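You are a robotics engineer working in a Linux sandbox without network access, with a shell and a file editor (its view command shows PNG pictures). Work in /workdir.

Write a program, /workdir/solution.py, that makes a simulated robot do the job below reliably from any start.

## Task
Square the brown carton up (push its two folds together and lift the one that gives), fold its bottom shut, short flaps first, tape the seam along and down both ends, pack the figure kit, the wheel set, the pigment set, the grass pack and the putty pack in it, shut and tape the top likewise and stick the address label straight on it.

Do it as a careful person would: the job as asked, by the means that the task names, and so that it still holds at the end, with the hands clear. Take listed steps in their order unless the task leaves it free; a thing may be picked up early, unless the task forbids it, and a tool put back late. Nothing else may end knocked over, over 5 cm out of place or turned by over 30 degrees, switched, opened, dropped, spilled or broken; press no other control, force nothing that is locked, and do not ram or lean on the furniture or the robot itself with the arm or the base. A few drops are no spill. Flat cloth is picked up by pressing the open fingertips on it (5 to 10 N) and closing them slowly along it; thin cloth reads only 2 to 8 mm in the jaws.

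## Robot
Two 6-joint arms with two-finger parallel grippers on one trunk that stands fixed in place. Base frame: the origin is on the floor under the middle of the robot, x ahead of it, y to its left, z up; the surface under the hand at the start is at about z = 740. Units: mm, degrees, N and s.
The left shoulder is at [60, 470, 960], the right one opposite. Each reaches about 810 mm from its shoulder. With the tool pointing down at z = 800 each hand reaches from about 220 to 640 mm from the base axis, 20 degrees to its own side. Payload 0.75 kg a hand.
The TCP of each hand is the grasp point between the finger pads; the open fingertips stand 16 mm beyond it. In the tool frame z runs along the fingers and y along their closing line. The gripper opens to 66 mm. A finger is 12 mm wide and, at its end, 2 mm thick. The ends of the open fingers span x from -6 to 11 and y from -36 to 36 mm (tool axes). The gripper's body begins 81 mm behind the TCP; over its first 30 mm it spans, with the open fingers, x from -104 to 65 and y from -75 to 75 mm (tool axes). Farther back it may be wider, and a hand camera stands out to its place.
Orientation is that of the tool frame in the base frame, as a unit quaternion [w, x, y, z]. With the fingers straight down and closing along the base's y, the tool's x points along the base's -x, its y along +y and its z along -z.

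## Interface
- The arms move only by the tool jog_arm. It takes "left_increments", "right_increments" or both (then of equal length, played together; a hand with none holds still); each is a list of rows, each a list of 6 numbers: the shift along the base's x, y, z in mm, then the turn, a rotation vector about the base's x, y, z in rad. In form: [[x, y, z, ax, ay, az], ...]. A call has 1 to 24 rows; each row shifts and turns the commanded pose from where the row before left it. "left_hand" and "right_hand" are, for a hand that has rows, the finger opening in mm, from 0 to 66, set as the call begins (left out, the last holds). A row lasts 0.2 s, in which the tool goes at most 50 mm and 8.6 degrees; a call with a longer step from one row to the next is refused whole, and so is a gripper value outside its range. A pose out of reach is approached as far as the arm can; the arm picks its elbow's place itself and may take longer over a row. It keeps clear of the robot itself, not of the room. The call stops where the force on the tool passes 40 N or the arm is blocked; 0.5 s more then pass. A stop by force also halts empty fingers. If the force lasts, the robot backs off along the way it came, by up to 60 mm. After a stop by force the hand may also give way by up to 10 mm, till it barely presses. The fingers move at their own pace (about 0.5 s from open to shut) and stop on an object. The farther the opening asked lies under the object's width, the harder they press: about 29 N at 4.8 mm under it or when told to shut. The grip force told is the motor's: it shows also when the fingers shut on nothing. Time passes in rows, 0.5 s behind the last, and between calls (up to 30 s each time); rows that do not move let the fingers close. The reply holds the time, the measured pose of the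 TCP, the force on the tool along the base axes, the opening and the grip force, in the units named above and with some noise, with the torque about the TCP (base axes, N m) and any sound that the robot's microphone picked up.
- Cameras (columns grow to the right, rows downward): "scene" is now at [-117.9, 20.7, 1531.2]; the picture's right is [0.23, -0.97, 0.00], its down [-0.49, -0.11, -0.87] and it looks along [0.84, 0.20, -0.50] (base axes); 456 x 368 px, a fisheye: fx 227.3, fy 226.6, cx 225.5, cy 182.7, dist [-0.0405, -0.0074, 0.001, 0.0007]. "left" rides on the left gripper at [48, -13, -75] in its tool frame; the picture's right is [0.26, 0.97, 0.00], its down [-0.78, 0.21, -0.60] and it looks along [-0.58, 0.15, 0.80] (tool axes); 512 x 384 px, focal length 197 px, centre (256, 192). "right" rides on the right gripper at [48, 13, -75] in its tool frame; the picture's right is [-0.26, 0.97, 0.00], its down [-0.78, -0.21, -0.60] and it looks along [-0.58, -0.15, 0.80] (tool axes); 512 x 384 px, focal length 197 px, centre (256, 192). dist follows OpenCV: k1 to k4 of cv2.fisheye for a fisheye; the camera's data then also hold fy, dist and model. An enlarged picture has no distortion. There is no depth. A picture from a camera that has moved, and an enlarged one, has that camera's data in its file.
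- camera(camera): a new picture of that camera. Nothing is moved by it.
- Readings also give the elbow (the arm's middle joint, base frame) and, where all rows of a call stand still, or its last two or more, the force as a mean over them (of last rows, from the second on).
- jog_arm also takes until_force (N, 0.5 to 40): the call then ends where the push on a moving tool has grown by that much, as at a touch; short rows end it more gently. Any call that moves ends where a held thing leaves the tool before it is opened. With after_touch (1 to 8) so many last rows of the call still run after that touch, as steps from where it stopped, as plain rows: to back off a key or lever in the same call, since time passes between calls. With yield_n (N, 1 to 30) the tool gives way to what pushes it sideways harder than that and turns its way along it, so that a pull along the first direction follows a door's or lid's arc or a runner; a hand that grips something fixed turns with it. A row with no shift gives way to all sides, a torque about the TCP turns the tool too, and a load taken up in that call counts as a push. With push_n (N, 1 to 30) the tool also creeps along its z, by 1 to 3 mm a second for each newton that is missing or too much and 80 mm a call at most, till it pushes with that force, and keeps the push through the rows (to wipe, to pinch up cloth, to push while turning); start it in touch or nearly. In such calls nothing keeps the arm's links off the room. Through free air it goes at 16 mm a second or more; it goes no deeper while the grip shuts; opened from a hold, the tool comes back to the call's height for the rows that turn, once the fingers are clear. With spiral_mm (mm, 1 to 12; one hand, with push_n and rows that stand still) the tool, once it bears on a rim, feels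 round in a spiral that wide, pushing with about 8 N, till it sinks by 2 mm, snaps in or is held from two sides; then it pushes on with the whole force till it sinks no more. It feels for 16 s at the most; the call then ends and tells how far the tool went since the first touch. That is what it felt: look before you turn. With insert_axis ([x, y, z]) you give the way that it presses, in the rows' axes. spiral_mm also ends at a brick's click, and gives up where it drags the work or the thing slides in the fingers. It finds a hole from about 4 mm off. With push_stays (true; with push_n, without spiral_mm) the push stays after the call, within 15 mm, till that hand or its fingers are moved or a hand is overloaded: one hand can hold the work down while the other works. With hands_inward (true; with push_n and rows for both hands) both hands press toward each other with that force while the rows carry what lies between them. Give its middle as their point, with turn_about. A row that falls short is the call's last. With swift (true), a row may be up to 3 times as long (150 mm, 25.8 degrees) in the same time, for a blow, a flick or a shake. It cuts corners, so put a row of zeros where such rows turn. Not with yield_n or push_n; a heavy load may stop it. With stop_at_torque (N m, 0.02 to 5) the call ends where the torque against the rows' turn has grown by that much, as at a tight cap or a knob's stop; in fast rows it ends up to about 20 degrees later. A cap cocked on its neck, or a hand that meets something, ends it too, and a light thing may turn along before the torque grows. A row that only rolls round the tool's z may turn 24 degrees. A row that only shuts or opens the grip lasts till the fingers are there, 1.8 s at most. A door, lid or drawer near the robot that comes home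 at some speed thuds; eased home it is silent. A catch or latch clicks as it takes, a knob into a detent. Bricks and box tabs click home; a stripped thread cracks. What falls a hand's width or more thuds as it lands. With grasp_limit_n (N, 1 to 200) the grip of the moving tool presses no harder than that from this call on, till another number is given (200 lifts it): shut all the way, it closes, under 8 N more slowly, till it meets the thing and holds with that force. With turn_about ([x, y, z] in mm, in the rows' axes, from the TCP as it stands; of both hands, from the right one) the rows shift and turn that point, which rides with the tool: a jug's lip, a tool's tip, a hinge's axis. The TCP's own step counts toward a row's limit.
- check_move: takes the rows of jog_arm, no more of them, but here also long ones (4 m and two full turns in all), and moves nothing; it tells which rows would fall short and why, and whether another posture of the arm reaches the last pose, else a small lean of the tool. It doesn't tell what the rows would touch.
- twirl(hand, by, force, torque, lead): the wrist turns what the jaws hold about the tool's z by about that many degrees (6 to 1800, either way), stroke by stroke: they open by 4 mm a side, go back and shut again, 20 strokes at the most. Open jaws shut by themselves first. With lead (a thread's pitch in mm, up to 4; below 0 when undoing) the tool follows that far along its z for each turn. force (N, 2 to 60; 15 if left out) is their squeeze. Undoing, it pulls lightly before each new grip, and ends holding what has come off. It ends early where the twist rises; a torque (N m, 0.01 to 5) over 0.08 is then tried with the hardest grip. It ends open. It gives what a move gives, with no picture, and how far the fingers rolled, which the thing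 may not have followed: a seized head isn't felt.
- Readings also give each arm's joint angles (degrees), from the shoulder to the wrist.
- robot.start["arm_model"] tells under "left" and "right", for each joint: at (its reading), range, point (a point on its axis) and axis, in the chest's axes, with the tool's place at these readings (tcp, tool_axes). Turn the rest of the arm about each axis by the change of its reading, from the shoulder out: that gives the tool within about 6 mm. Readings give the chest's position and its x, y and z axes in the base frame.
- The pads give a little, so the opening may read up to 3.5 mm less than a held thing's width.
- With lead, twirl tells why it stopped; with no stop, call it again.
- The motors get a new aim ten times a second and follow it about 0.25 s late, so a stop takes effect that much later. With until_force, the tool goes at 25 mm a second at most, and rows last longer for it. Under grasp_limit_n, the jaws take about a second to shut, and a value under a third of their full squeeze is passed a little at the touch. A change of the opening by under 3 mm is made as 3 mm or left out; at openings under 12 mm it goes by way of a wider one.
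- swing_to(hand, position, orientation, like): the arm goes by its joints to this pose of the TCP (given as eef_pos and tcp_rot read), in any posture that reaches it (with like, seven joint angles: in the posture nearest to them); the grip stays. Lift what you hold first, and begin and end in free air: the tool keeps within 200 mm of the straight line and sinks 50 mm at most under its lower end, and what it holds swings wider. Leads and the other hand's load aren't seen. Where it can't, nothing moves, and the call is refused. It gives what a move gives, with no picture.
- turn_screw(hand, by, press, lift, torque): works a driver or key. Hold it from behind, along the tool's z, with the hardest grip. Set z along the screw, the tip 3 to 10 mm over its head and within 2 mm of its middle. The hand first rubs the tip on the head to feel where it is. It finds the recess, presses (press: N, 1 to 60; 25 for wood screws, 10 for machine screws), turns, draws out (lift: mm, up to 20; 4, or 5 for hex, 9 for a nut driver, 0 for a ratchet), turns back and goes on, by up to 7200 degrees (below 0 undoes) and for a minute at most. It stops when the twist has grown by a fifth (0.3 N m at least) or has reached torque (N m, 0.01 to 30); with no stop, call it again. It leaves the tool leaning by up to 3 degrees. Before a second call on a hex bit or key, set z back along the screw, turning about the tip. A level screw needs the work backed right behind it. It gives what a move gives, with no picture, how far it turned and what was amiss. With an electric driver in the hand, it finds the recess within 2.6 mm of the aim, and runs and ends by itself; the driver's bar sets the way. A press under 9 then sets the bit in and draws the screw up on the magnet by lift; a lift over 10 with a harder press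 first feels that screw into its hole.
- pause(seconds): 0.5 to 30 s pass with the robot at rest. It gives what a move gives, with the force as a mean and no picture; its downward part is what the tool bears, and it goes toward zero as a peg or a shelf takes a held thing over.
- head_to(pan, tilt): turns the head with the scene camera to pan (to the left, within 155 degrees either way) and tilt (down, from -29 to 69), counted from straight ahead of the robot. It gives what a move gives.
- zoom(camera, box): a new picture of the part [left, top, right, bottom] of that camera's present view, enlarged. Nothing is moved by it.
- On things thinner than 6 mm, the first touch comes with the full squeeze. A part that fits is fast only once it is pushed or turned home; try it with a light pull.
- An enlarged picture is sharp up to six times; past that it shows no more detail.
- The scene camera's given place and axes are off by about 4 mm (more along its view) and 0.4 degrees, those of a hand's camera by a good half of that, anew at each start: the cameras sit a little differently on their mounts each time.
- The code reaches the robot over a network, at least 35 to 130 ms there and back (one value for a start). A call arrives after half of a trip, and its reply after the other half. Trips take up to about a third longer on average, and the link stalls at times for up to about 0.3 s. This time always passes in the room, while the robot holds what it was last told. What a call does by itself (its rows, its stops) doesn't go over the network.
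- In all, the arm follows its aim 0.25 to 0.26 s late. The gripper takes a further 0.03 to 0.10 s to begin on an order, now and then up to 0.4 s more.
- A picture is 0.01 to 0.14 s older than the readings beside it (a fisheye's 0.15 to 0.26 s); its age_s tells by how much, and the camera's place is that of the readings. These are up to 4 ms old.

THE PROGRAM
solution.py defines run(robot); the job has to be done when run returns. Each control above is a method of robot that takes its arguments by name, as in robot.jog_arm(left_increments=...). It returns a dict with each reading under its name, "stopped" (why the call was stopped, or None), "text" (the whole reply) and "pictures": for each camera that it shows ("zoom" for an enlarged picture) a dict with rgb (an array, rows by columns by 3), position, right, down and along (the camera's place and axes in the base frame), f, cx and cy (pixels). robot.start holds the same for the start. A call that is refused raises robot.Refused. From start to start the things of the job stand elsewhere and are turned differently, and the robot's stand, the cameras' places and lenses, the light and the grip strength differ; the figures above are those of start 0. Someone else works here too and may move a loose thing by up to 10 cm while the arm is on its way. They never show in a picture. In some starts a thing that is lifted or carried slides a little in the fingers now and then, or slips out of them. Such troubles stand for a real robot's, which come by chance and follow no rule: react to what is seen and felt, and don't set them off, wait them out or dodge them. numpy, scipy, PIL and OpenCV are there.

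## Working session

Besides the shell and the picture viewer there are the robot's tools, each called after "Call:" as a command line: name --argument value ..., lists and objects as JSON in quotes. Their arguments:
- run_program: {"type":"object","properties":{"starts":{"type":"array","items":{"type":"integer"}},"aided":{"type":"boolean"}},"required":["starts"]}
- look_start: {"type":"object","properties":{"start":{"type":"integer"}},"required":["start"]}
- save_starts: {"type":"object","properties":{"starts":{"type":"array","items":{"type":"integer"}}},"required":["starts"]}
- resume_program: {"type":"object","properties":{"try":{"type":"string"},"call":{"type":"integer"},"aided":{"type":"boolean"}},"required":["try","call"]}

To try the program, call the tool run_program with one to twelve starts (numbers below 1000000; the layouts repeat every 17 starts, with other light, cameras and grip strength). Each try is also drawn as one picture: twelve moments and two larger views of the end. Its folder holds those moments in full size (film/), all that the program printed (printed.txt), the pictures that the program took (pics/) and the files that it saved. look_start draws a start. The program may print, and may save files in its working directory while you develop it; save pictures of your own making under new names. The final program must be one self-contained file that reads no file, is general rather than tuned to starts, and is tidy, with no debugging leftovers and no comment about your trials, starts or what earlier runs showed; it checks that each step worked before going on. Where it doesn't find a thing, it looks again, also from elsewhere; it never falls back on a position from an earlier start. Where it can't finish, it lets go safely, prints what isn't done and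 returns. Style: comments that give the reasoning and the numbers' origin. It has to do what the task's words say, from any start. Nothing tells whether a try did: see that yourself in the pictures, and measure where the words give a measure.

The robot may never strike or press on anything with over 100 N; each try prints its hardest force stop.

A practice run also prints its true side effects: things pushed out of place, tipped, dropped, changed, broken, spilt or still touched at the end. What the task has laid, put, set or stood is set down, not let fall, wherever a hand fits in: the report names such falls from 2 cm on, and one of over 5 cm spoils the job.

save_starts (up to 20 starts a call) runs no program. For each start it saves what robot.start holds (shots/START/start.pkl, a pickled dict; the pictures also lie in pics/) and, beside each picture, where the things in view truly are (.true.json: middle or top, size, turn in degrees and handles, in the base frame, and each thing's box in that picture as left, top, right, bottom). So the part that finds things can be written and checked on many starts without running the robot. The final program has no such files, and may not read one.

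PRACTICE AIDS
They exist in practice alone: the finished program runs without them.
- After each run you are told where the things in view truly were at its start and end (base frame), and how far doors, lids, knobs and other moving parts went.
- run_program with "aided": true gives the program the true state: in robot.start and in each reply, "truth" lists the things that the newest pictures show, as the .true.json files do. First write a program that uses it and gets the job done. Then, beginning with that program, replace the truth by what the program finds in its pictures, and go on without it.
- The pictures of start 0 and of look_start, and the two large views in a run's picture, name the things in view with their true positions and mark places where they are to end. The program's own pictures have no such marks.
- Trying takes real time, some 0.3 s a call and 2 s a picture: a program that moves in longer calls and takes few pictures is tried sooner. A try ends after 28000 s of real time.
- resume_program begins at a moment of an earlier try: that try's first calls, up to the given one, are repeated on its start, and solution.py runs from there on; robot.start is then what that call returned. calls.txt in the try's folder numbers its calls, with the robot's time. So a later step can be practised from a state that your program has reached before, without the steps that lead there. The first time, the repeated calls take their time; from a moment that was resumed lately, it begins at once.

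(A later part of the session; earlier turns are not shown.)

```bash
cd /workdir; ./S 4 380 | grep -v ' T  '
```

```text
/workdir/runs/055_start0/
142 carton [349. -39.] -5.0 142 142
146 r grip 0 -> 22.0
149 gun 149 roller [ 354.1 -346.8  830.2] x [ -5.  22. -97.] in hand: roller [-96.3 -36.9 236.3] handle [-4.6  0.7 20. ] swing -23 lean -1
152 gun 152 roller [358.6 117.4 855.5] x [  5.  56. -82.] in hand: roller [-96.1 -31.7 239.1] handle [-3.3  4.  22.9] swing -23 lean -0
152 CK a
154 l [ 365 -100  986] e [4.4 2.4 1. ] [0 0 0] F [-6 23 -2] o 0.0 q [ 75  54  33 -50  77 -15]
156 Q held [256.0, -38.0, 861.0] -94.0 90 bB=90 fB=81 lB=90 rB=90
156 l [351 -99 925] e [8.5 2.4 6. ] [ 0 -1  0] F [  7 -15  16] o 0.0 q [ 76  53  47 -54  70  -3]
157 gun 157 roller [359.7 117.4 854.5] x [  5.  56. -82.] in hand: roller [-95.9 -32.4 239.3] handle [-3.6  3.3 23. ] swing -23 lean -0
157       in carton [ -3.  156.8 854.5]
157 r [ 354   -3 1085] e [-1.3  0.5 -3.9] [-1  0  0] F [-8 -8 -7] o 21.7 q [44 33 46 40 90 46]
158 CK b
160 gun 160 roller [359.3 102.7 851.7] x [  5.  59. -81.] in hand: roller [-100.   -28.5  238.6] handle [-4.   3.3 23.2] swing -24 lean 1
160       in carton [ -2.1 142.1 851.7]
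160 r [ 353  -24 1079] e [-2.2  8.1 -6.8] [0 0 1] F [17 20  3] o 21.7 q [42 29 55 41 88 41]
163 gun 163 roller [357.7 102.  855.7] x [  5.  61. -79.] in hand: roller [-100.5  -24.6  238.7] handle [-4.   3.1 23. ] swing -24 lean 2
163       in carton [ -3.6 141.2 855.7]
163 r [ 351  -30 1080] e [-3.7  8.9 -5.5] [1 0 1] F [18 21  2] o 21.7 q [42 27 57 41 88 40]
166 gun 166 roller [357.5 101.9 855.7] x [  5.  61. -79.] in hand: roller [-100.2  -24.9  239.3] handle [-4.   3.3 23.5] swing -24 lean 2
166       in carton [ -3.8 141.1 855.7]
166 r [ 352  -30 1080] e [-3.4  8.4 -5.2] [1 0 1] F [13 17  0] o 21.7 q [42 27 57 41 88 40]
169 gun 169 roller [357.7  99.9 855.4] x [  5.  60. -80.] in hand: roller [-100.4  -26.2  238.7] handle [-3.8  3.3 23.3] swing -24 lean 1
169       in carton [ -3.4 139.1 855.4]
169 r [ 352  -30 1081] e [-3.3  8.  -4.9] [1 0 1] F [12 17 -1] o 21.7 q [42 27 57 42 88 40]
172 gun 172 roller [356.9  98.9 855.6] x [  4.  61. -79.] in hand: roller [-99.4 -24.8 239.8] handle [-4.7  3.  23.4] swing -24 lean 2
172       in carton [ -4.1 138.1 855.6]
172 r [ 353  -33 1081] e [-2.   5.6 -4.9] [1 0 1] F [ 7 15 -2] o 21.7 q [42 27 57 42 88 40]
175 gun 175 roller [357.6  99.1 857. ] x [  4.  61. -79.] in hand: roller [-98.4 -22.  239.7] handle [-4.2  3.3 22.7] swing -23 lean 2
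175       in carton [ -3.5 138.3 857. ]
175 r [ 354  -34 1080] e [-0.9  4.4 -5.2] [0 1 1] F [15 19  1] o 21.7 q [41 27 57 41 88 40]
176 CK c
```

View /workdir/v/a.png

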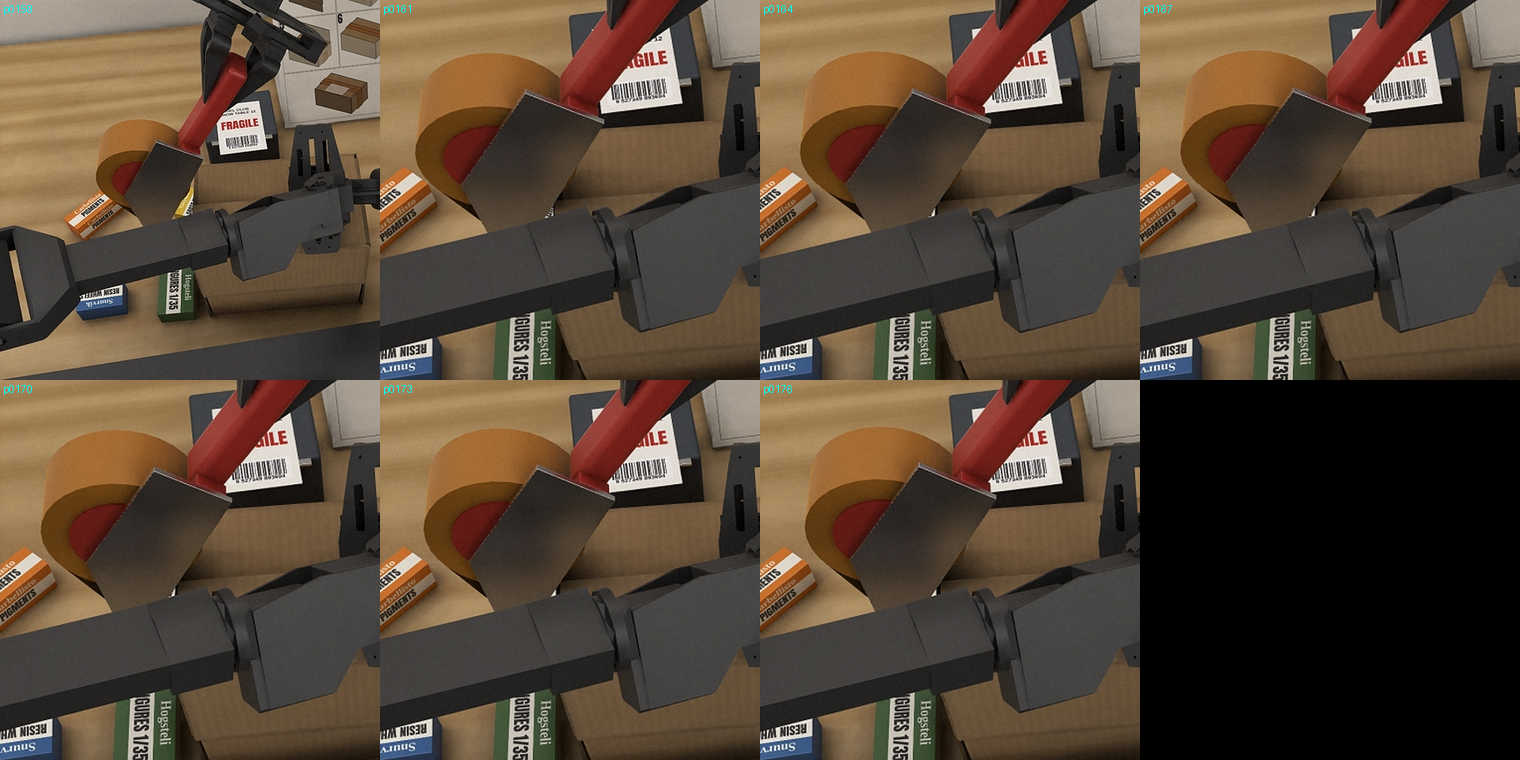

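```bash
cd /workdir; ls; wc -l src/* dev.py e1.py
```

```text
L
S
col.py
dev.py
e1.py
e2.py
e3.py
env.py
lib0.py
mk.py
mos.py
pics
runs
shots
solution.py
src
start0
t.py
v
vw.py
  109 src/10_geom.py
  171 src/20_arm.py
  129 dev.py
   27 e1.py
  436 total
```

```bash
cd /workdir; cat src/10_geom.py src/20_arm.py
```

```text
import cv2
import numpy as np
from scipy import ndimage
from scipy.optimize import least_squares
from scipy.spatial.transform import Rotation

X, Y, Z = np.eye(3)
HANDS = ("left", "right")


class Trouble(Exception):
    """A step can't be finished; the message tells which."""


# ---------------------------------------------------------------- geometry

def vec(*v):
    return np.array(v, float)


def unit(v):
    return np.asarray(v, float) / np.linalg.norm(v)


def sind(a):
    return np.sin(np.radians(a))


def cosd(a):
    return np.cos(np.radians(a))


def wrap(a, period=360.0):
    return (a + period / 2) % period - period / 2


def heading(v):
    return np.degrees(np.arctan2(v[1], v[0]))


def rx(a):
    c, s = cosd(a), sind(a)
    return np.array([[1, 0, 0], [0, c, -s], [0, s, c]])


def ry(a):
    c, s = cosd(a), sind(a)
    return np.array([[c, 0, s], [0, 1, 0], [-s, 0, c]])


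def rz(a):
    c, s = cosd(a), sind(a)
    return np.array([[c, -s, 0], [s, c, 0], [0, 0, 1]])


def turn(rotvec):
    """The rotation matrix of a rotation vector in degrees."""
    return cv2.Rodrigues(np.radians(np.asarray(rotvec, float)))[0]


def turn_of(R):
    return np.degrees(Rotation.from_matrix(R).as_rotvec())


def axes(z, x=None, y=None):
    """The frame with this z whose x (or y) lies nearest to the one given."""
    z = unit(z)
    x = np.cross(y, z) if x is None else np.asarray(x, float)
    x = unit(x - z * (x @ z))
    return np.column_stack([x, np.cross(z, x), z])


class Pose:
    """A rigid frame: origin p and axes R. `a @ b` chains frames or maps points.

    As a way point of a tool it also tells with what force (N) the fingertips push there.
    """

    def __init__(self, p=(0, 0, 0), R=np.eye(3), force=(0, 0, 0)):
        self.p, self.R, self.force = np.array(p, float), np.array(R, float), np.array(force, float)

    def __matmul__(self, other):
        if isinstance(other, Pose):
            return Pose(self.p + self.R @ other.p, self.R @ other.R)
        return np.asarray(other, float) @ self.R.T + self.p

    def __add__(self, shift):
        return Pose(self.p + shift, self.R, self.force)

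    def pushing(self, force):
        return Pose(self.p, self.R, force)

    def inv(self):
        return Pose(-self.R.T @ self.p, self.R.T)

    def toward(self, other, t):
        return self.nudged(t * self.step_to(other)).pushing(self.force + t * (other.force - self.force))

    def nudged(self, step):
        """Shifted by step[:3] (mm) and turned by step[3:] (degrees), both in the outer axes."""
        return Pose(self.p + step[:3], turn(step[3:]) @ self.R)

    def step_to(self, other):
        return np.r_[other.p - self.p, turn_of(other.R @ self.R.T)]


def tip(point, R):
    """The tool's pose that puts the fingertips, 16 mm beyond the TCP, at this point."""
    return Pose(np.asarray(point, float) - 16 * R[:, 2], R)
# ---------------------------------------------------------------- the arms

# Link lengths, the upper arm's bend and the joint ranges follow from robot.start["arm_model"].
UPPER_ARM, FOREARM, WRIST, BEND = 305.9, 300.0, 200.0, 11.3
Q_MIN, Q_MAX = vec(-175, -104, 2, -175, -105, -175), vec(175, 70, 178, 175, 126, 175)
MIRROR = {"left": -1, "right": 1}
TOOL_AT_ZERO = np.column_stack([-Z, Y, X])
# By so many degrees a soft joint trails its command (friction) and sags per 300 mm of lever.
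FRICTION = vec(0.20, 0.52, 0.45, 0.23, 0.25, 0.18)
SAG = vec(0, 0.58, 0.45, 1.05, 0.3, 0)
STIFFNESS = vec(1200, 6700, 5700, 1600, 3500, 300)      # N mm a degree


def shoulder(hand):
    return vec(60, -470 * MIRROR[hand], 960)


def links(hand, q):
    """Elbow, wrist, the tool's pose and the six joints' axes at the joint angles q."""
    m = MIRROR[hand]
    base = rz(m * q[0])
    elbow = shoulder(hand) + UPPER_ARM * base @ vec(sind(q[1] + BEND), 0, cosd(q[1] + BEND))
    fore = base @ ry(q[1] + q[2] - 90) @ rx(m * q[3])
    wrist = elbow + FOREARM * fore[:, 0]
    R = fore @ ry(q[4]) @ rx(m * q[5]) @ TOOL_AT_ZERO
    spin = np.array([m * Z, base[:, 1], base[:, 1], m * fore[:, 0], fore[:, 1], m * R[:, 2]])
    return elbow, wrist, Pose(wrist + WRIST * R[:, 2], R), spin


def forward(hand, q):
    return links(hand, q)[2]


def torques(hand, q, force, beyond_wrist=WRIST + 16):
    """The joints' torques (N mm) that make a point on the tool's axis push with this force."""
    elbow, wrist, tool, spin = links(hand, q)
    pivots = np.array([shoulder(hand)] * 2 + [elbow] + [wrist] * 3)
    return np.cross(spin, wrist + beyond_wrist * tool.R[:, 2] - pivots) @ force


def gravity_levers(hand, q):
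    """How far the hand's weight, 134 mm beyond the wrist, turns each joint, per 300 mm."""
    return torques(hand, q, -Z, 134) / 300


def inverse(hand, pose, near=None):
    """Joint angles for a tool pose: of the wrist's two postures the one nearer to `near`."""
    m = MIRROR[hand]
    d = pose.p - WRIST * pose.R[:, 2] - shoulder(hand)
    reach = np.linalg.norm(d)
    if not 100 < reach < UPPER_ARM + FOREARM - 2:
        return None
    rise = np.degrees(np.arcsin(d[2] / reach))
    lift, drop = (np.degrees(np.arccos((a * a + reach * reach - b * b) / (2 * a * reach)))
                  for a, b in ((UPPER_ARM, FOREARM), (FOREARM, UPPER_ARM)))
    lean, pitch = 90 - rise - lift - BEND, drop - rise
    M = (rz(heading(d)) @ ry(pitch)).T @ pose.R @ TOOL_AT_ZERO.T
    bend = np.degrees(np.arccos(np.clip(M[0, 0], -1, 1)))
    roll, spin = heading([-M[2, 0], M[1, 0]]), heading([M[0, 2], M[0, 1]])
    both = [vec(m * heading(d), lean, pitch + 90 - lean, m * wrap(roll + k), s * bend, m * wrap(spin + k))
            for k, s in ((0, 1), (180, -1))]
    return both[0] if near is None else min(both, key=lambda q: np.abs(q - near).sum())


def slack(q):
    """Degrees to the nearest joint limit; below zero the pose is out of reach."""
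    return -90.0 if q is None else min((q - Q_MIN).min(), (Q_MAX - q).min())


class Arm:
    """Turns wanted tool poses into commands that lead the soft joints by their lag."""

    def __init__(self, hand, reading):
        self.hand = hand
        self.trim = np.zeros(6)     # what is left of the lag, learnt in free air
        self.read(reading)
        self.restart()

    def restart(self):
        """At the start and after a stop the robot's command is the one that holds the tool where it is."""
        self.drag = np.zeros(6)     # the way each joint last moved, -1 to 1
        self.q_goal = self.q
        self.sent = self.command(self.pose)
        self.drag[:] = 0

    def read(self, reading):
        w, x, y, z = reading[self.hand + "_tcp_rot"]
        self.q = np.array(reading[self.hand + "_joint angles"], float)[[0, 1, 3, 4, 5, 6]]
        self.pose = Pose(reading[self.hand + "_eef_pos"], Rotation.from_quat([x, y, z, w]).as_matrix())
        self.force = np.array(reading[self.hand + "_wrist_force"], float)
        self.width = reading[self.hand + "_opening"]

    def command(self, goal):
        q = inverse(self.hand, goal, self.q_goal)
        if slack(q) < 1.5:
            raise Trouble(f"the {self.hand} hand can't reach {np.round(goal.p)} {q}")
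        self.drag = np.clip(self.drag + (q - self.q_goal) / 0.15, -1, 1)
        self.goal, self.q_goal = goal, q
        led = q + FRICTION * self.drag - SAG * gravity_levers(self.hand, q)
        led += torques(self.hand, q, goal.force) / STIFFNESS
        return forward(self.hand, led).nudged(self.trim)

    def held_back(self):
        """The step by which the tool is off its goal: in free air about nothing."""
        return self.goal.step_to(self.pose)

    def arc_to(self, goal, steps=10):
        """Way points that turn the joints evenly, which keeps the wrist off its limits."""
        q = inverse(self.hand, goal)
        if slack(q) < 1.5:
            raise Trouble(f"the {self.hand} hand can't reach {np.round(goal.p)} {q}")
        return [forward(self.hand, self.q_goal + t * (q - self.q_goal)) for t in np.linspace(0, 1, steps + 1)[1:]]


class Body:
    """The robot's two arms, moved singly or together along way points."""

    def __init__(self, robot):
        self.robot = robot
        self.arm = {hand: Arm(hand, robot.start) for hand in HANDS}

    def call(self, tool, **args):
        reply = getattr(self.robot, tool)(**args)
        if "left_eef_pos" in reply:
            for arm in self.arm.values():
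                arm.read(reply)
        return reply

    def move(self, left=None, right=None, speed=30, spin=6, free=False, grip=None, **options):
        """Follows the way points at `speed` mm and `spin` degrees a row; tells whether it got there.

        With `free` nothing is touched at the end, so what lag is left there corrects later moves.
        """
        ways = {h: w if isinstance(w, list) else [w] for h, w in zip(HANDS, (left, right)) if w is not None}
        poses = {h: [] for h in ways}
        for i in range(max(map(len, ways.values()))):
            legs = {h: (poses[h][-1] if i else self.arm[h].goal, w[min(i, len(w) - 1)]) for h, w in ways.items()}
            steps = [a.step_to(b) for a, b in legs.values()]
            n = max(max(np.linalg.norm(s[:3]) / speed, np.linalg.norm(s[3:]) / spin, 0.5) for s in steps)
            n = int(np.ceil(max(n, *(np.linalg.norm(b.force - a.force) / 3 for a, b in legs.values())) - 1e-6))
            for h, (a, b) in legs.items():
                poses[h] += [a.toward(b, k / n) for k in range(1, n + 1)]
        for first in range(0, len(poses[h]), 24):
            args = {h + "_hand": o for h, o in (grip or {}).items()}
            for h in ways:
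                arm, rows = self.arm[h], []
                for goal in poses[h][first:first + 24]:
                    step = arm.sent.step_to(arm.command(goal))
                    step[:3] *= min(1, 49.5 / (np.linalg.norm(step[:3]) + 1e-9))
                    step[3:] *= min(1, 8.5 / (np.linalg.norm(step[3:]) + 1e-9))
                    arm.sent = arm.sent.nudged(step)
                    rows.append([*step[:3], *np.radians(step[3:])])
                args[h + "_increments"] = rows
            reply = self.call("jog_arm", **args, **options)
            if reply["stopped"] or "out of reach" in reply["text"]:
                for h in ways:
                    self.arm[h].restart()
                return False
        if free:
            for h in ways:
                self.arm[h].trim -= 0.5 * self.arm[h].held_back()
        return True

    def swing(self, left=None, right=None, **options):
        """A long move through free air."""
        ways = [goal and self.arm[h].arc_to(goal) for h, goal in zip(HANDS, (left, right))]
        return self.move(*ways, speed=40, spin=7, free=True, **options)

    def grip(self, hand, opening, rows=3, **options):
        self.call("jog_arm", **{hand + "_increments": [[0] * 6] * rows, hand + "_hand": opening}, **options)
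        return self.arm[hand].width
```

```bash
cd /workdir; cat dev.py; cat mk.py; cat e1.py; cat S; cat L
```

```text
# ======== development harness ========
import pickle, json
np.set_printoptions(precision=1,suppress=True,linewidth=200)
A=vec
def _project(pic,P):
    d=np.asarray(P,float)-pic['position']
    x,y,z=d@pic['right'],d@pic['down'],d@pic['along']
    if pic.get('model')=='fisheye':
        r=np.hypot(x,y); t=np.arctan2(r,z); k=pic['dist']
        td=t*(1+k[0]*t**2+k[1]*t**4+k[2]*t**6+k[3]*t**8)
        return np.stack([pic['cx']+pic['f']*td*x/r,pic['cy']+pic['fy']*td*y/r],-1)
    return np.stack([pic['cx']+pic['f']*x/z,pic['cy']+pic['f']*y/z],-1)
class DEV: n=0; T={}; scene=None; log=[]; verbose=True; last=None; robot=None
def P(*a):
    with open('log.txt','a') as f: print(DEV.n,*a,file=f)
_call=Body.call
def call(s,tool,**kw):
    r=_call(s,tool,**kw); DEV.n+=1; DEV.last=r
    for t in r.get('truth') or []: DEV.T[t['name']]=dict(t,n=DEV.n)
    if 'scene' in (r.get('pictures') or {}): DEV.scene={k:v for k,v in r['pictures']['scene'].items() if k!='rgb'}
    if tool=='jog_arm':
        with open('tr.pkl','ab') as f: pickle.dump(dict(n=DEV.n,stopped=r['stopped'],**{h:dict(sent=(a.sent.p,a.sent.R),q=a.q,pose=(a.pose.p,a.pose.R),F=a.force,T=r[h+'_ft_torque'],moved=h+'_increments' in kw) for h,a in s.arm.items()}),f)
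    if tool not in('camera','zoom'):
        extra=[l for l in r['text'].split('\n') if not l.startswith(('left_','right_','time','chest','head','stops so far')) and not (l.startswith(('left joints allow','right joints allow')))]
        if extra: P('   >>',' | '.join(extra)[:220])
    elif r.get('truth') is not None:
        pic=r['pictures'].get('zoom') or r['pictures'].get(kw['camera'])
        pickle.dump(dict(pic=dict(pic,rgb=None),truth=r['truth'],arms={h:(a.pose.p,a.pose.R,a.q,a.width) for h,a in s.arm.items()},kw=kw),open(f'p{DEV.n:04d}.pkl','wb'))
        cv2.imwrite(f'p{DEV.n:04d}.png',pic['rgb'][...,::-1])
    return r
Body.call=call
def show(s,h):
    a=s.arm[h]; e=a.held_back()
    P(h[0],a.pose.p.round().astype(int),'e',e[:3],e[3:].round().astype(int),'F',a.force.round().astype(int),'o',a.width,'q',a.q.round().astype(int))
_move=Body.move
def move(s,left=None,right=None,**kw):
    ok=_move(s,left,right,**kw)
    if DEV.verbose:
        for h,w in zip(HANDS,(left,right)):
            if w is not None: show(s,h)
    return ok
Body.move=move
_grip=Body.grip
def grip(s,hand,opening,**kw):
    w=_grip(s,hand,opening,**kw); P(hand[0],'grip',opening,'->',w); return w
Body.grip=grip
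def dhead(b,pan,tilt):
    b.call('head_to',pan=pan,tilt=tilt); b.call('camera',camera='scene')
def tell(r,tag=''):
    o=[]
    for t in r.get('truth') or []:
        n=t['name']; I=lambda v:[int(x) for x in v]
        if n=='brown carton': o.append(f"C{I(t['centre'])} yaw{t['yaw']:.0f} tilt{t['tilt']}")
        elif n=='brown carton inside': o.append(f"In{I(t['top'])}")
        elif 'now' in t: o.append(''.join(w[0] if w!='bottom' else 'B' for w in n.split()[2:] if w!='flap')+f"={t['now']:.0f}")
        elif 'gun' in n: o.append(f"gun{I(t['centre'])} {t['yaw']:.0f} {t['tilt']}")
        elif n not in('figure kit','wheel set','pigment set','grass pack','putty pack','address label','label feeder','carton leaflet'): o.append(str(t))
    P('T',tag,' '.join(sorted(o)))
def look(b,Pt,size=150,tag=''):
    u,v=_project(DEV.scene,Pt); u=int(np.clip(u-size/2,0,456-size)); v=int(np.clip(v-size/2,0,368-size))
    r=b.call('zoom',camera='scene',box=[u,v,u+size,v+size]); tell(r,tag); return r
def hlook(b,h,box=None,tag=''):
    r=b.call('camera',camera=h) if box is None else b.call('zoom',camera=h,box=box); tell(r,tag); return r
def _plain(o):
    if isinstance(o,dict): return {k:_plain(v) for k,v in o.items() if k!='robot'}
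    if isinstance(o,(list,tuple)): return type(o)(_plain(v) for v in o)
    if hasattr(o,'__dict__') and type(o).__name__ in globals(): return {'__cls':type(o).__name__,**_plain(o.__dict__)}
    return o
def _unplain(o):
    if isinstance(o,dict):
        d={k:_unplain(v) for k,v in o.items() if k!='__cls'}
        if '__cls' in o:
            x=object.__new__(globals()[o['__cls']]); x.__dict__.update(d)
            if o['__cls']=='Pose' and 'force' not in d: x.force=np.zeros(3)
            return x
        return d
    if isinstance(o,(list,tuple)): return type(o)(_unplain(v) for v in o)
    return o
def ck(b,name):
    pickle.dump(dict(b=_plain(b),n=DEV.n,T=DEV.T,scene=DEV.scene),open(f'ck_{name}.pkl','wb')); P('CK',name)
def begin(robot,cls=None):
    if STATE is None:
        for t in robot.start.get('truth') or []: DEV.T[t['name']]=t
        return (cls or Body)(robot)
    b=_unplain(STATE['b']); b.robot=robot; DEV.n=STATE['n']; DEV.T=STATE['T']; DEV.scene=STATE['scene']
    if cls: b.__class__=cls
    return b
def true_gun(b,h='right',fresh=True):
    if type(b.robot).__name__=='Fake':
        Rg=axes(vec(-.93,0,-.37),x=vec(-.37,0,.93)); return b.arm[h].pose@Pose(vec(-90,-39,233)-Rg@vec(142,-52,0),Rg)
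    if fresh: b.call('zoom',camera=h,box=[0,0,512,384])
    t=DEV.T['red tape gun']; c=A(*t['centre']); d=unit(c-A(*t['handles'][0]))
    z=unit(np.cross(d,b.arm[h].pose.R[:,1])); R=np.column_stack([d,np.cross(z,d),z])@rz(-10.6)
    G=Pose(c,R); rel=b.arm[h].pose.inv()@G
    P('gun',t['n'],'roller',G@A(142,-52,0),'x',(R[:,0]*100).round(),'in hand: roller',rel@A(142,-52,0),'handle',rel@A(-93.4,-17.5,0),'swing %.0f lean %.0f'%(np.degrees(np.arctan2(rel.R[0,0],rel.R[2,0])),np.degrees(np.arcsin(rel.R[1,0]))))
    return G
def quick(b,tag=''):
    r=b.call('zoom',camera='scene',box=[130,60,330,260]); T={t['name']:t for t in r['truth']}; c=T.get('brown carton',{})
    P('Q',tag,c.get('centre'),c.get('yaw'),c.get('tilt'),' '.join(''.join(w[0] if w!='bottom' else 'B' for w in n.split()[2:] if w!='flap')+f"={t['now']:.1f}" for n,t in sorted(T.items()) if 'now' in t))
def at(pt,R,local,F=(0,0,0)): return Pose(A(*pt)-R@A(*local),R,F)
RR=axes(-Z,y=Y)
class Fake:
    """offline robot that follows its commands exactly: tests reach only"""
    def __init__(s,b=None):
        s.start=pickle.load(open('/workdir/shots/0/start.pkl','rb')); s.start['truth']=[]; s.worst={}; s.t=0
        s.pose={h:(b.arm[h].sent if b else Arm(h,s.start).pose) for h in HANDS}; s.q={h:(b.arm[h].q if b else Arm(h,s.start).q) for h in HANDS}
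    def reply(s):
        r=dict(stopped=None,text='',truth=[],pictures={k:dict(s.start['pictures']['scene']) for k in('scene','zoom','left','right')})
        for h in HANDS:
            x,y,z,w=Rotation.from_matrix(s.pose[h].R).as_quat(); q=s.q[h]
            r.update({h+'_tcp_rot':[w,x,y,z],h+'_eef_pos':s.pose[h].p,h+'_joint angles':np.insert(q,2,0),h+'_wrist_force':[0,0,0],h+'_ft_torque':[0,0,0],h+'_opening':20})
        return r
    def jog_arm(s,**kw):
        for h in HANDS:
            for row in kw.get(h+'_increments') or []:
                s.pose[h]=s.pose[h].nudged(np.r_[row[:3],np.degrees(row[3:])]); q=inverse(h,s.pose[h],s.q[h])
                w=s.worst.setdefault(h,dict(slack=99,pitch=99,jump=0))
                w['slack']=min(w['slack'],round(slack(q))); w['pitch']=min(w['pitch'],round(abs(q[4]))); w['jump']=max(w['jump'],round(abs(q-s.q[h]).max())); s.q[h]=q
        s.t+=.5+.2*max(len(kw.get(h+'_increments') or []) for h in HANDS)
        return s.reply()
    def __getattr__(s,n): return lambda **kw: s.reply()
def allq(b,tag=''):
    r=b.call('zoom',camera='scene',box=[100,20,340,260]); T={t['name']:t for t in r['truth']}; c=T.get('brown carton',{})
    P('Q',tag,c.get('centre'),c.get('yaw'),c.get('tilt'),' '.join(''.join(w[0] if w!='bottom' else 'B' for w in n.split()[2:] if w!='flap')+f"={t['now']:.0f}" for n,t in sorted(T.items()) if 'now' in t and(abs(t['now'])>.9) and n[13:] not in('back wall','right wall')))
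def true_carton(b,fresh=True):
    """standing carton's frame (y along the seam) from the truth"""
    if fresh: b.call('zoom',camera='scene',box=[100,20,340,260])
    t=DEV.T['brown carton']; i=DEV.T['brown carton inside']
    C=Pose((i['top'][0],i['top'][1],0),rz(wrap(t['yaw']+90,180))); P('carton',C.p[:2],wrap(t['yaw']+90,180),i['n'],t['n']); return C
#!/usr/bin/env python3
"""mk.py exp.py [run ckname]: build solution.py from src + dev harness + experiment, with an embedded checkpoint"""
import sys,base64,glob,pickle,zlib
src='\n\n'.join(open(f).read() for f in sorted(glob.glob('src/*.py')))+'\n'+open('dev.py').read()
st='STATE=None\n'
if len(sys.argv)>2:
    f=glob.glob(f'runs/{sys.argv[2]}*/ck_{sys.argv[3]}.pkl')[0]
    b=open(f,'rb').read(); print(f,'call',pickle.loads(b)['n'])
    st=f'import base64,zlib\nSTATE=pickle.loads(zlib.decompress(base64.b64decode({base64.b64encode(zlib.compress(b))!r})))\n'
open('solution.py','w').write(src+st+open(sys.argv[1]).read())
compile(open('solution.py').read(),'solution.py','exec')
import os,tempfile,traceback
if not os.environ.get('NODRY'):
    g={'__name__':'dry'}; exec(compile(open('solution.py').read(),'solution.py','exec'),g)
    os.chdir(tempfile.mkdtemp())
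    try:
        f=g['Fake'](g['_unplain'](g['STATE']['b']) if g['STATE'] else None); g['run'](f); print('dry ok',f.worst,round(f.t))
    except Exception as e: print('DRY FAIL',repr(e)[:300],[f.lineno-(src+st).count('\n') for f in traceback.extract_tb(e.__traceback__) if f.name=='run'])
def run(robot):
    b=begin(robot); L,R=b.arm['left'],b.arm['right']; DEV.verbose=False
    C0=Pose((338,-142,0),rz(-5)); C=Pose((352,-42,0),rz(-8)); TP=A(2.5,0,16)
    t=DEV.T['red tape gun']; G=Pose(t['centre'],rz(t['yaw'])); p=G@A(-95,-17,0); Rt=axes(-Z,y=G.R[:,1])
    b.move(left=L.goal+A(0,20,60),right=R.goal+A(0,-50,60))
    RP=rx(45)@rz(-90)@RR
    b.swing(left=Pose((300,300,1000),RR),right=C0@at((0,-180,980),RP,TP),grip={'left':0,'right':66})
    b.move(right=C0@at((0,-135,840),RP,TP),free=True)
    b.move(right=[C0@at((0,-114,840),RP,TP),C@at((0,-113,840),RP,TP),C@at((0,-150,860),RP,TP)],speed=8)
    if type(robot).__name__!='Fake': C=true_carton(b)
    b.swing(right=Pose(p+200*Z,Rt),grip={'right':50})
    b.move(right=Pose(p+40*Z,Rt),free=True); b.move(right=Pose(p+8*Z,Rt),speed=10); b.grip('right',0,rows=5)
    b.move(right=[Pose(p+A(20,0,120),Rt),Pose(p+A(80,0,220),Rt),Pose(p+A(100,30,320),Rt)],speed=15)
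    b.move(right=Pose(A(370,-370,1090),rx(15)@ry(26)@RR),spin=4,free=True); rel=R.pose.inv()@true_gun(b)
    def gun(y,z,lean,F=(0,0,0),side=0):
        Rg=rx(lean)@ry(side)@axes(X,x=-Z)
        return (C@Pose(A(0,y,z)-Rg@A(142,-52,0),Rg)@rel.inv()).pushing(C.R@A(*F))
    def st(size=80):
        G=true_gun(b); P('      in carton',C.inv()@(G@A(142,-52,0))); show(b,'right'); look(b,C@A(0,80,900),size)
    def hold(x,y,z,F=0,tilt=52): return (C@at((x,y,z),ry(-tilt)@rz(-90)@RR,A(2.5,0,16))).pushing(-F*Z)
    b.move(right=[gun(-190,980,25,side=-10),gun(-100,1000,35,side=-5),gun(100,990,48),gun(155,980,48),gun(155,860,35)],speed=20,spin=4,free=True); rel=R.pose.inv()@true_gun(b); ck(b,'a')
    b.swing(left=hold(-140,100,1060)); b.move(left=[hold(-100,-60,1010),hold(30,-60,975)],free=True); show(b,'left')
    b.move(left=[hold(30,-60,945),hold(14,-60,915,8),hold(12,-60,909,15)],speed=5); allq(b,'held'); show(b,'left')
    st(130); ck(b,'b')
    for y,F in ((130,0),(124,0),(124,1.5),(124,3),(124,4.5),(124,6)):
        b.move(right=[gun(y,857,35,(0,-F,0))],speed=5); st()
    ck(b,'c')
#!/bin/bash
# S [cols w]: log + mosaic of scene zooms only
d=$(ls -dt /workdir/runs/*/ | head -1); echo $d; cat $d/log.txt | cut -c1-${W:-240}
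f=$(python3 - <<P
import pickle,glob
print(' '.join([f[:-3]+'png' for f in sorted(glob.glob('$d/p*.pkl')) if (lambda k:k.get('box') not in (None,[0,0,512,384],[130,60,330,260],[100,20,340,260]) or k['camera']!='scene' and 'box' not in k)(pickle.load(open(f,'rb'))['kw'])][-${N:-12}:]))
P
); python3 -c "import cv2,numpy;cv2.imwrite(\"/workdir/v/a.png\",numpy.zeros((8,8),numpy.uint8))"; [ -n "$f" ] && python3 /workdir/mos.py /workdir/v/a.png ${1:-4} ${2:-380} $f
#!/bin/bash
# L [cols w]: log of newest run + mosaic of its pictures in v/a.png
d=$(ls -dt /workdir/runs/*/ | head -1); echo $d; cat $d/log.txt | cut -c1-${W:-240}
f=$(ls $d/p*.png 2>/dev/null | tail -${N:-12}); [ -n "$f" ] && python3 /workdir/mos.py /workdir/v/a.png ${1:-4} ${2:-380} $f
```

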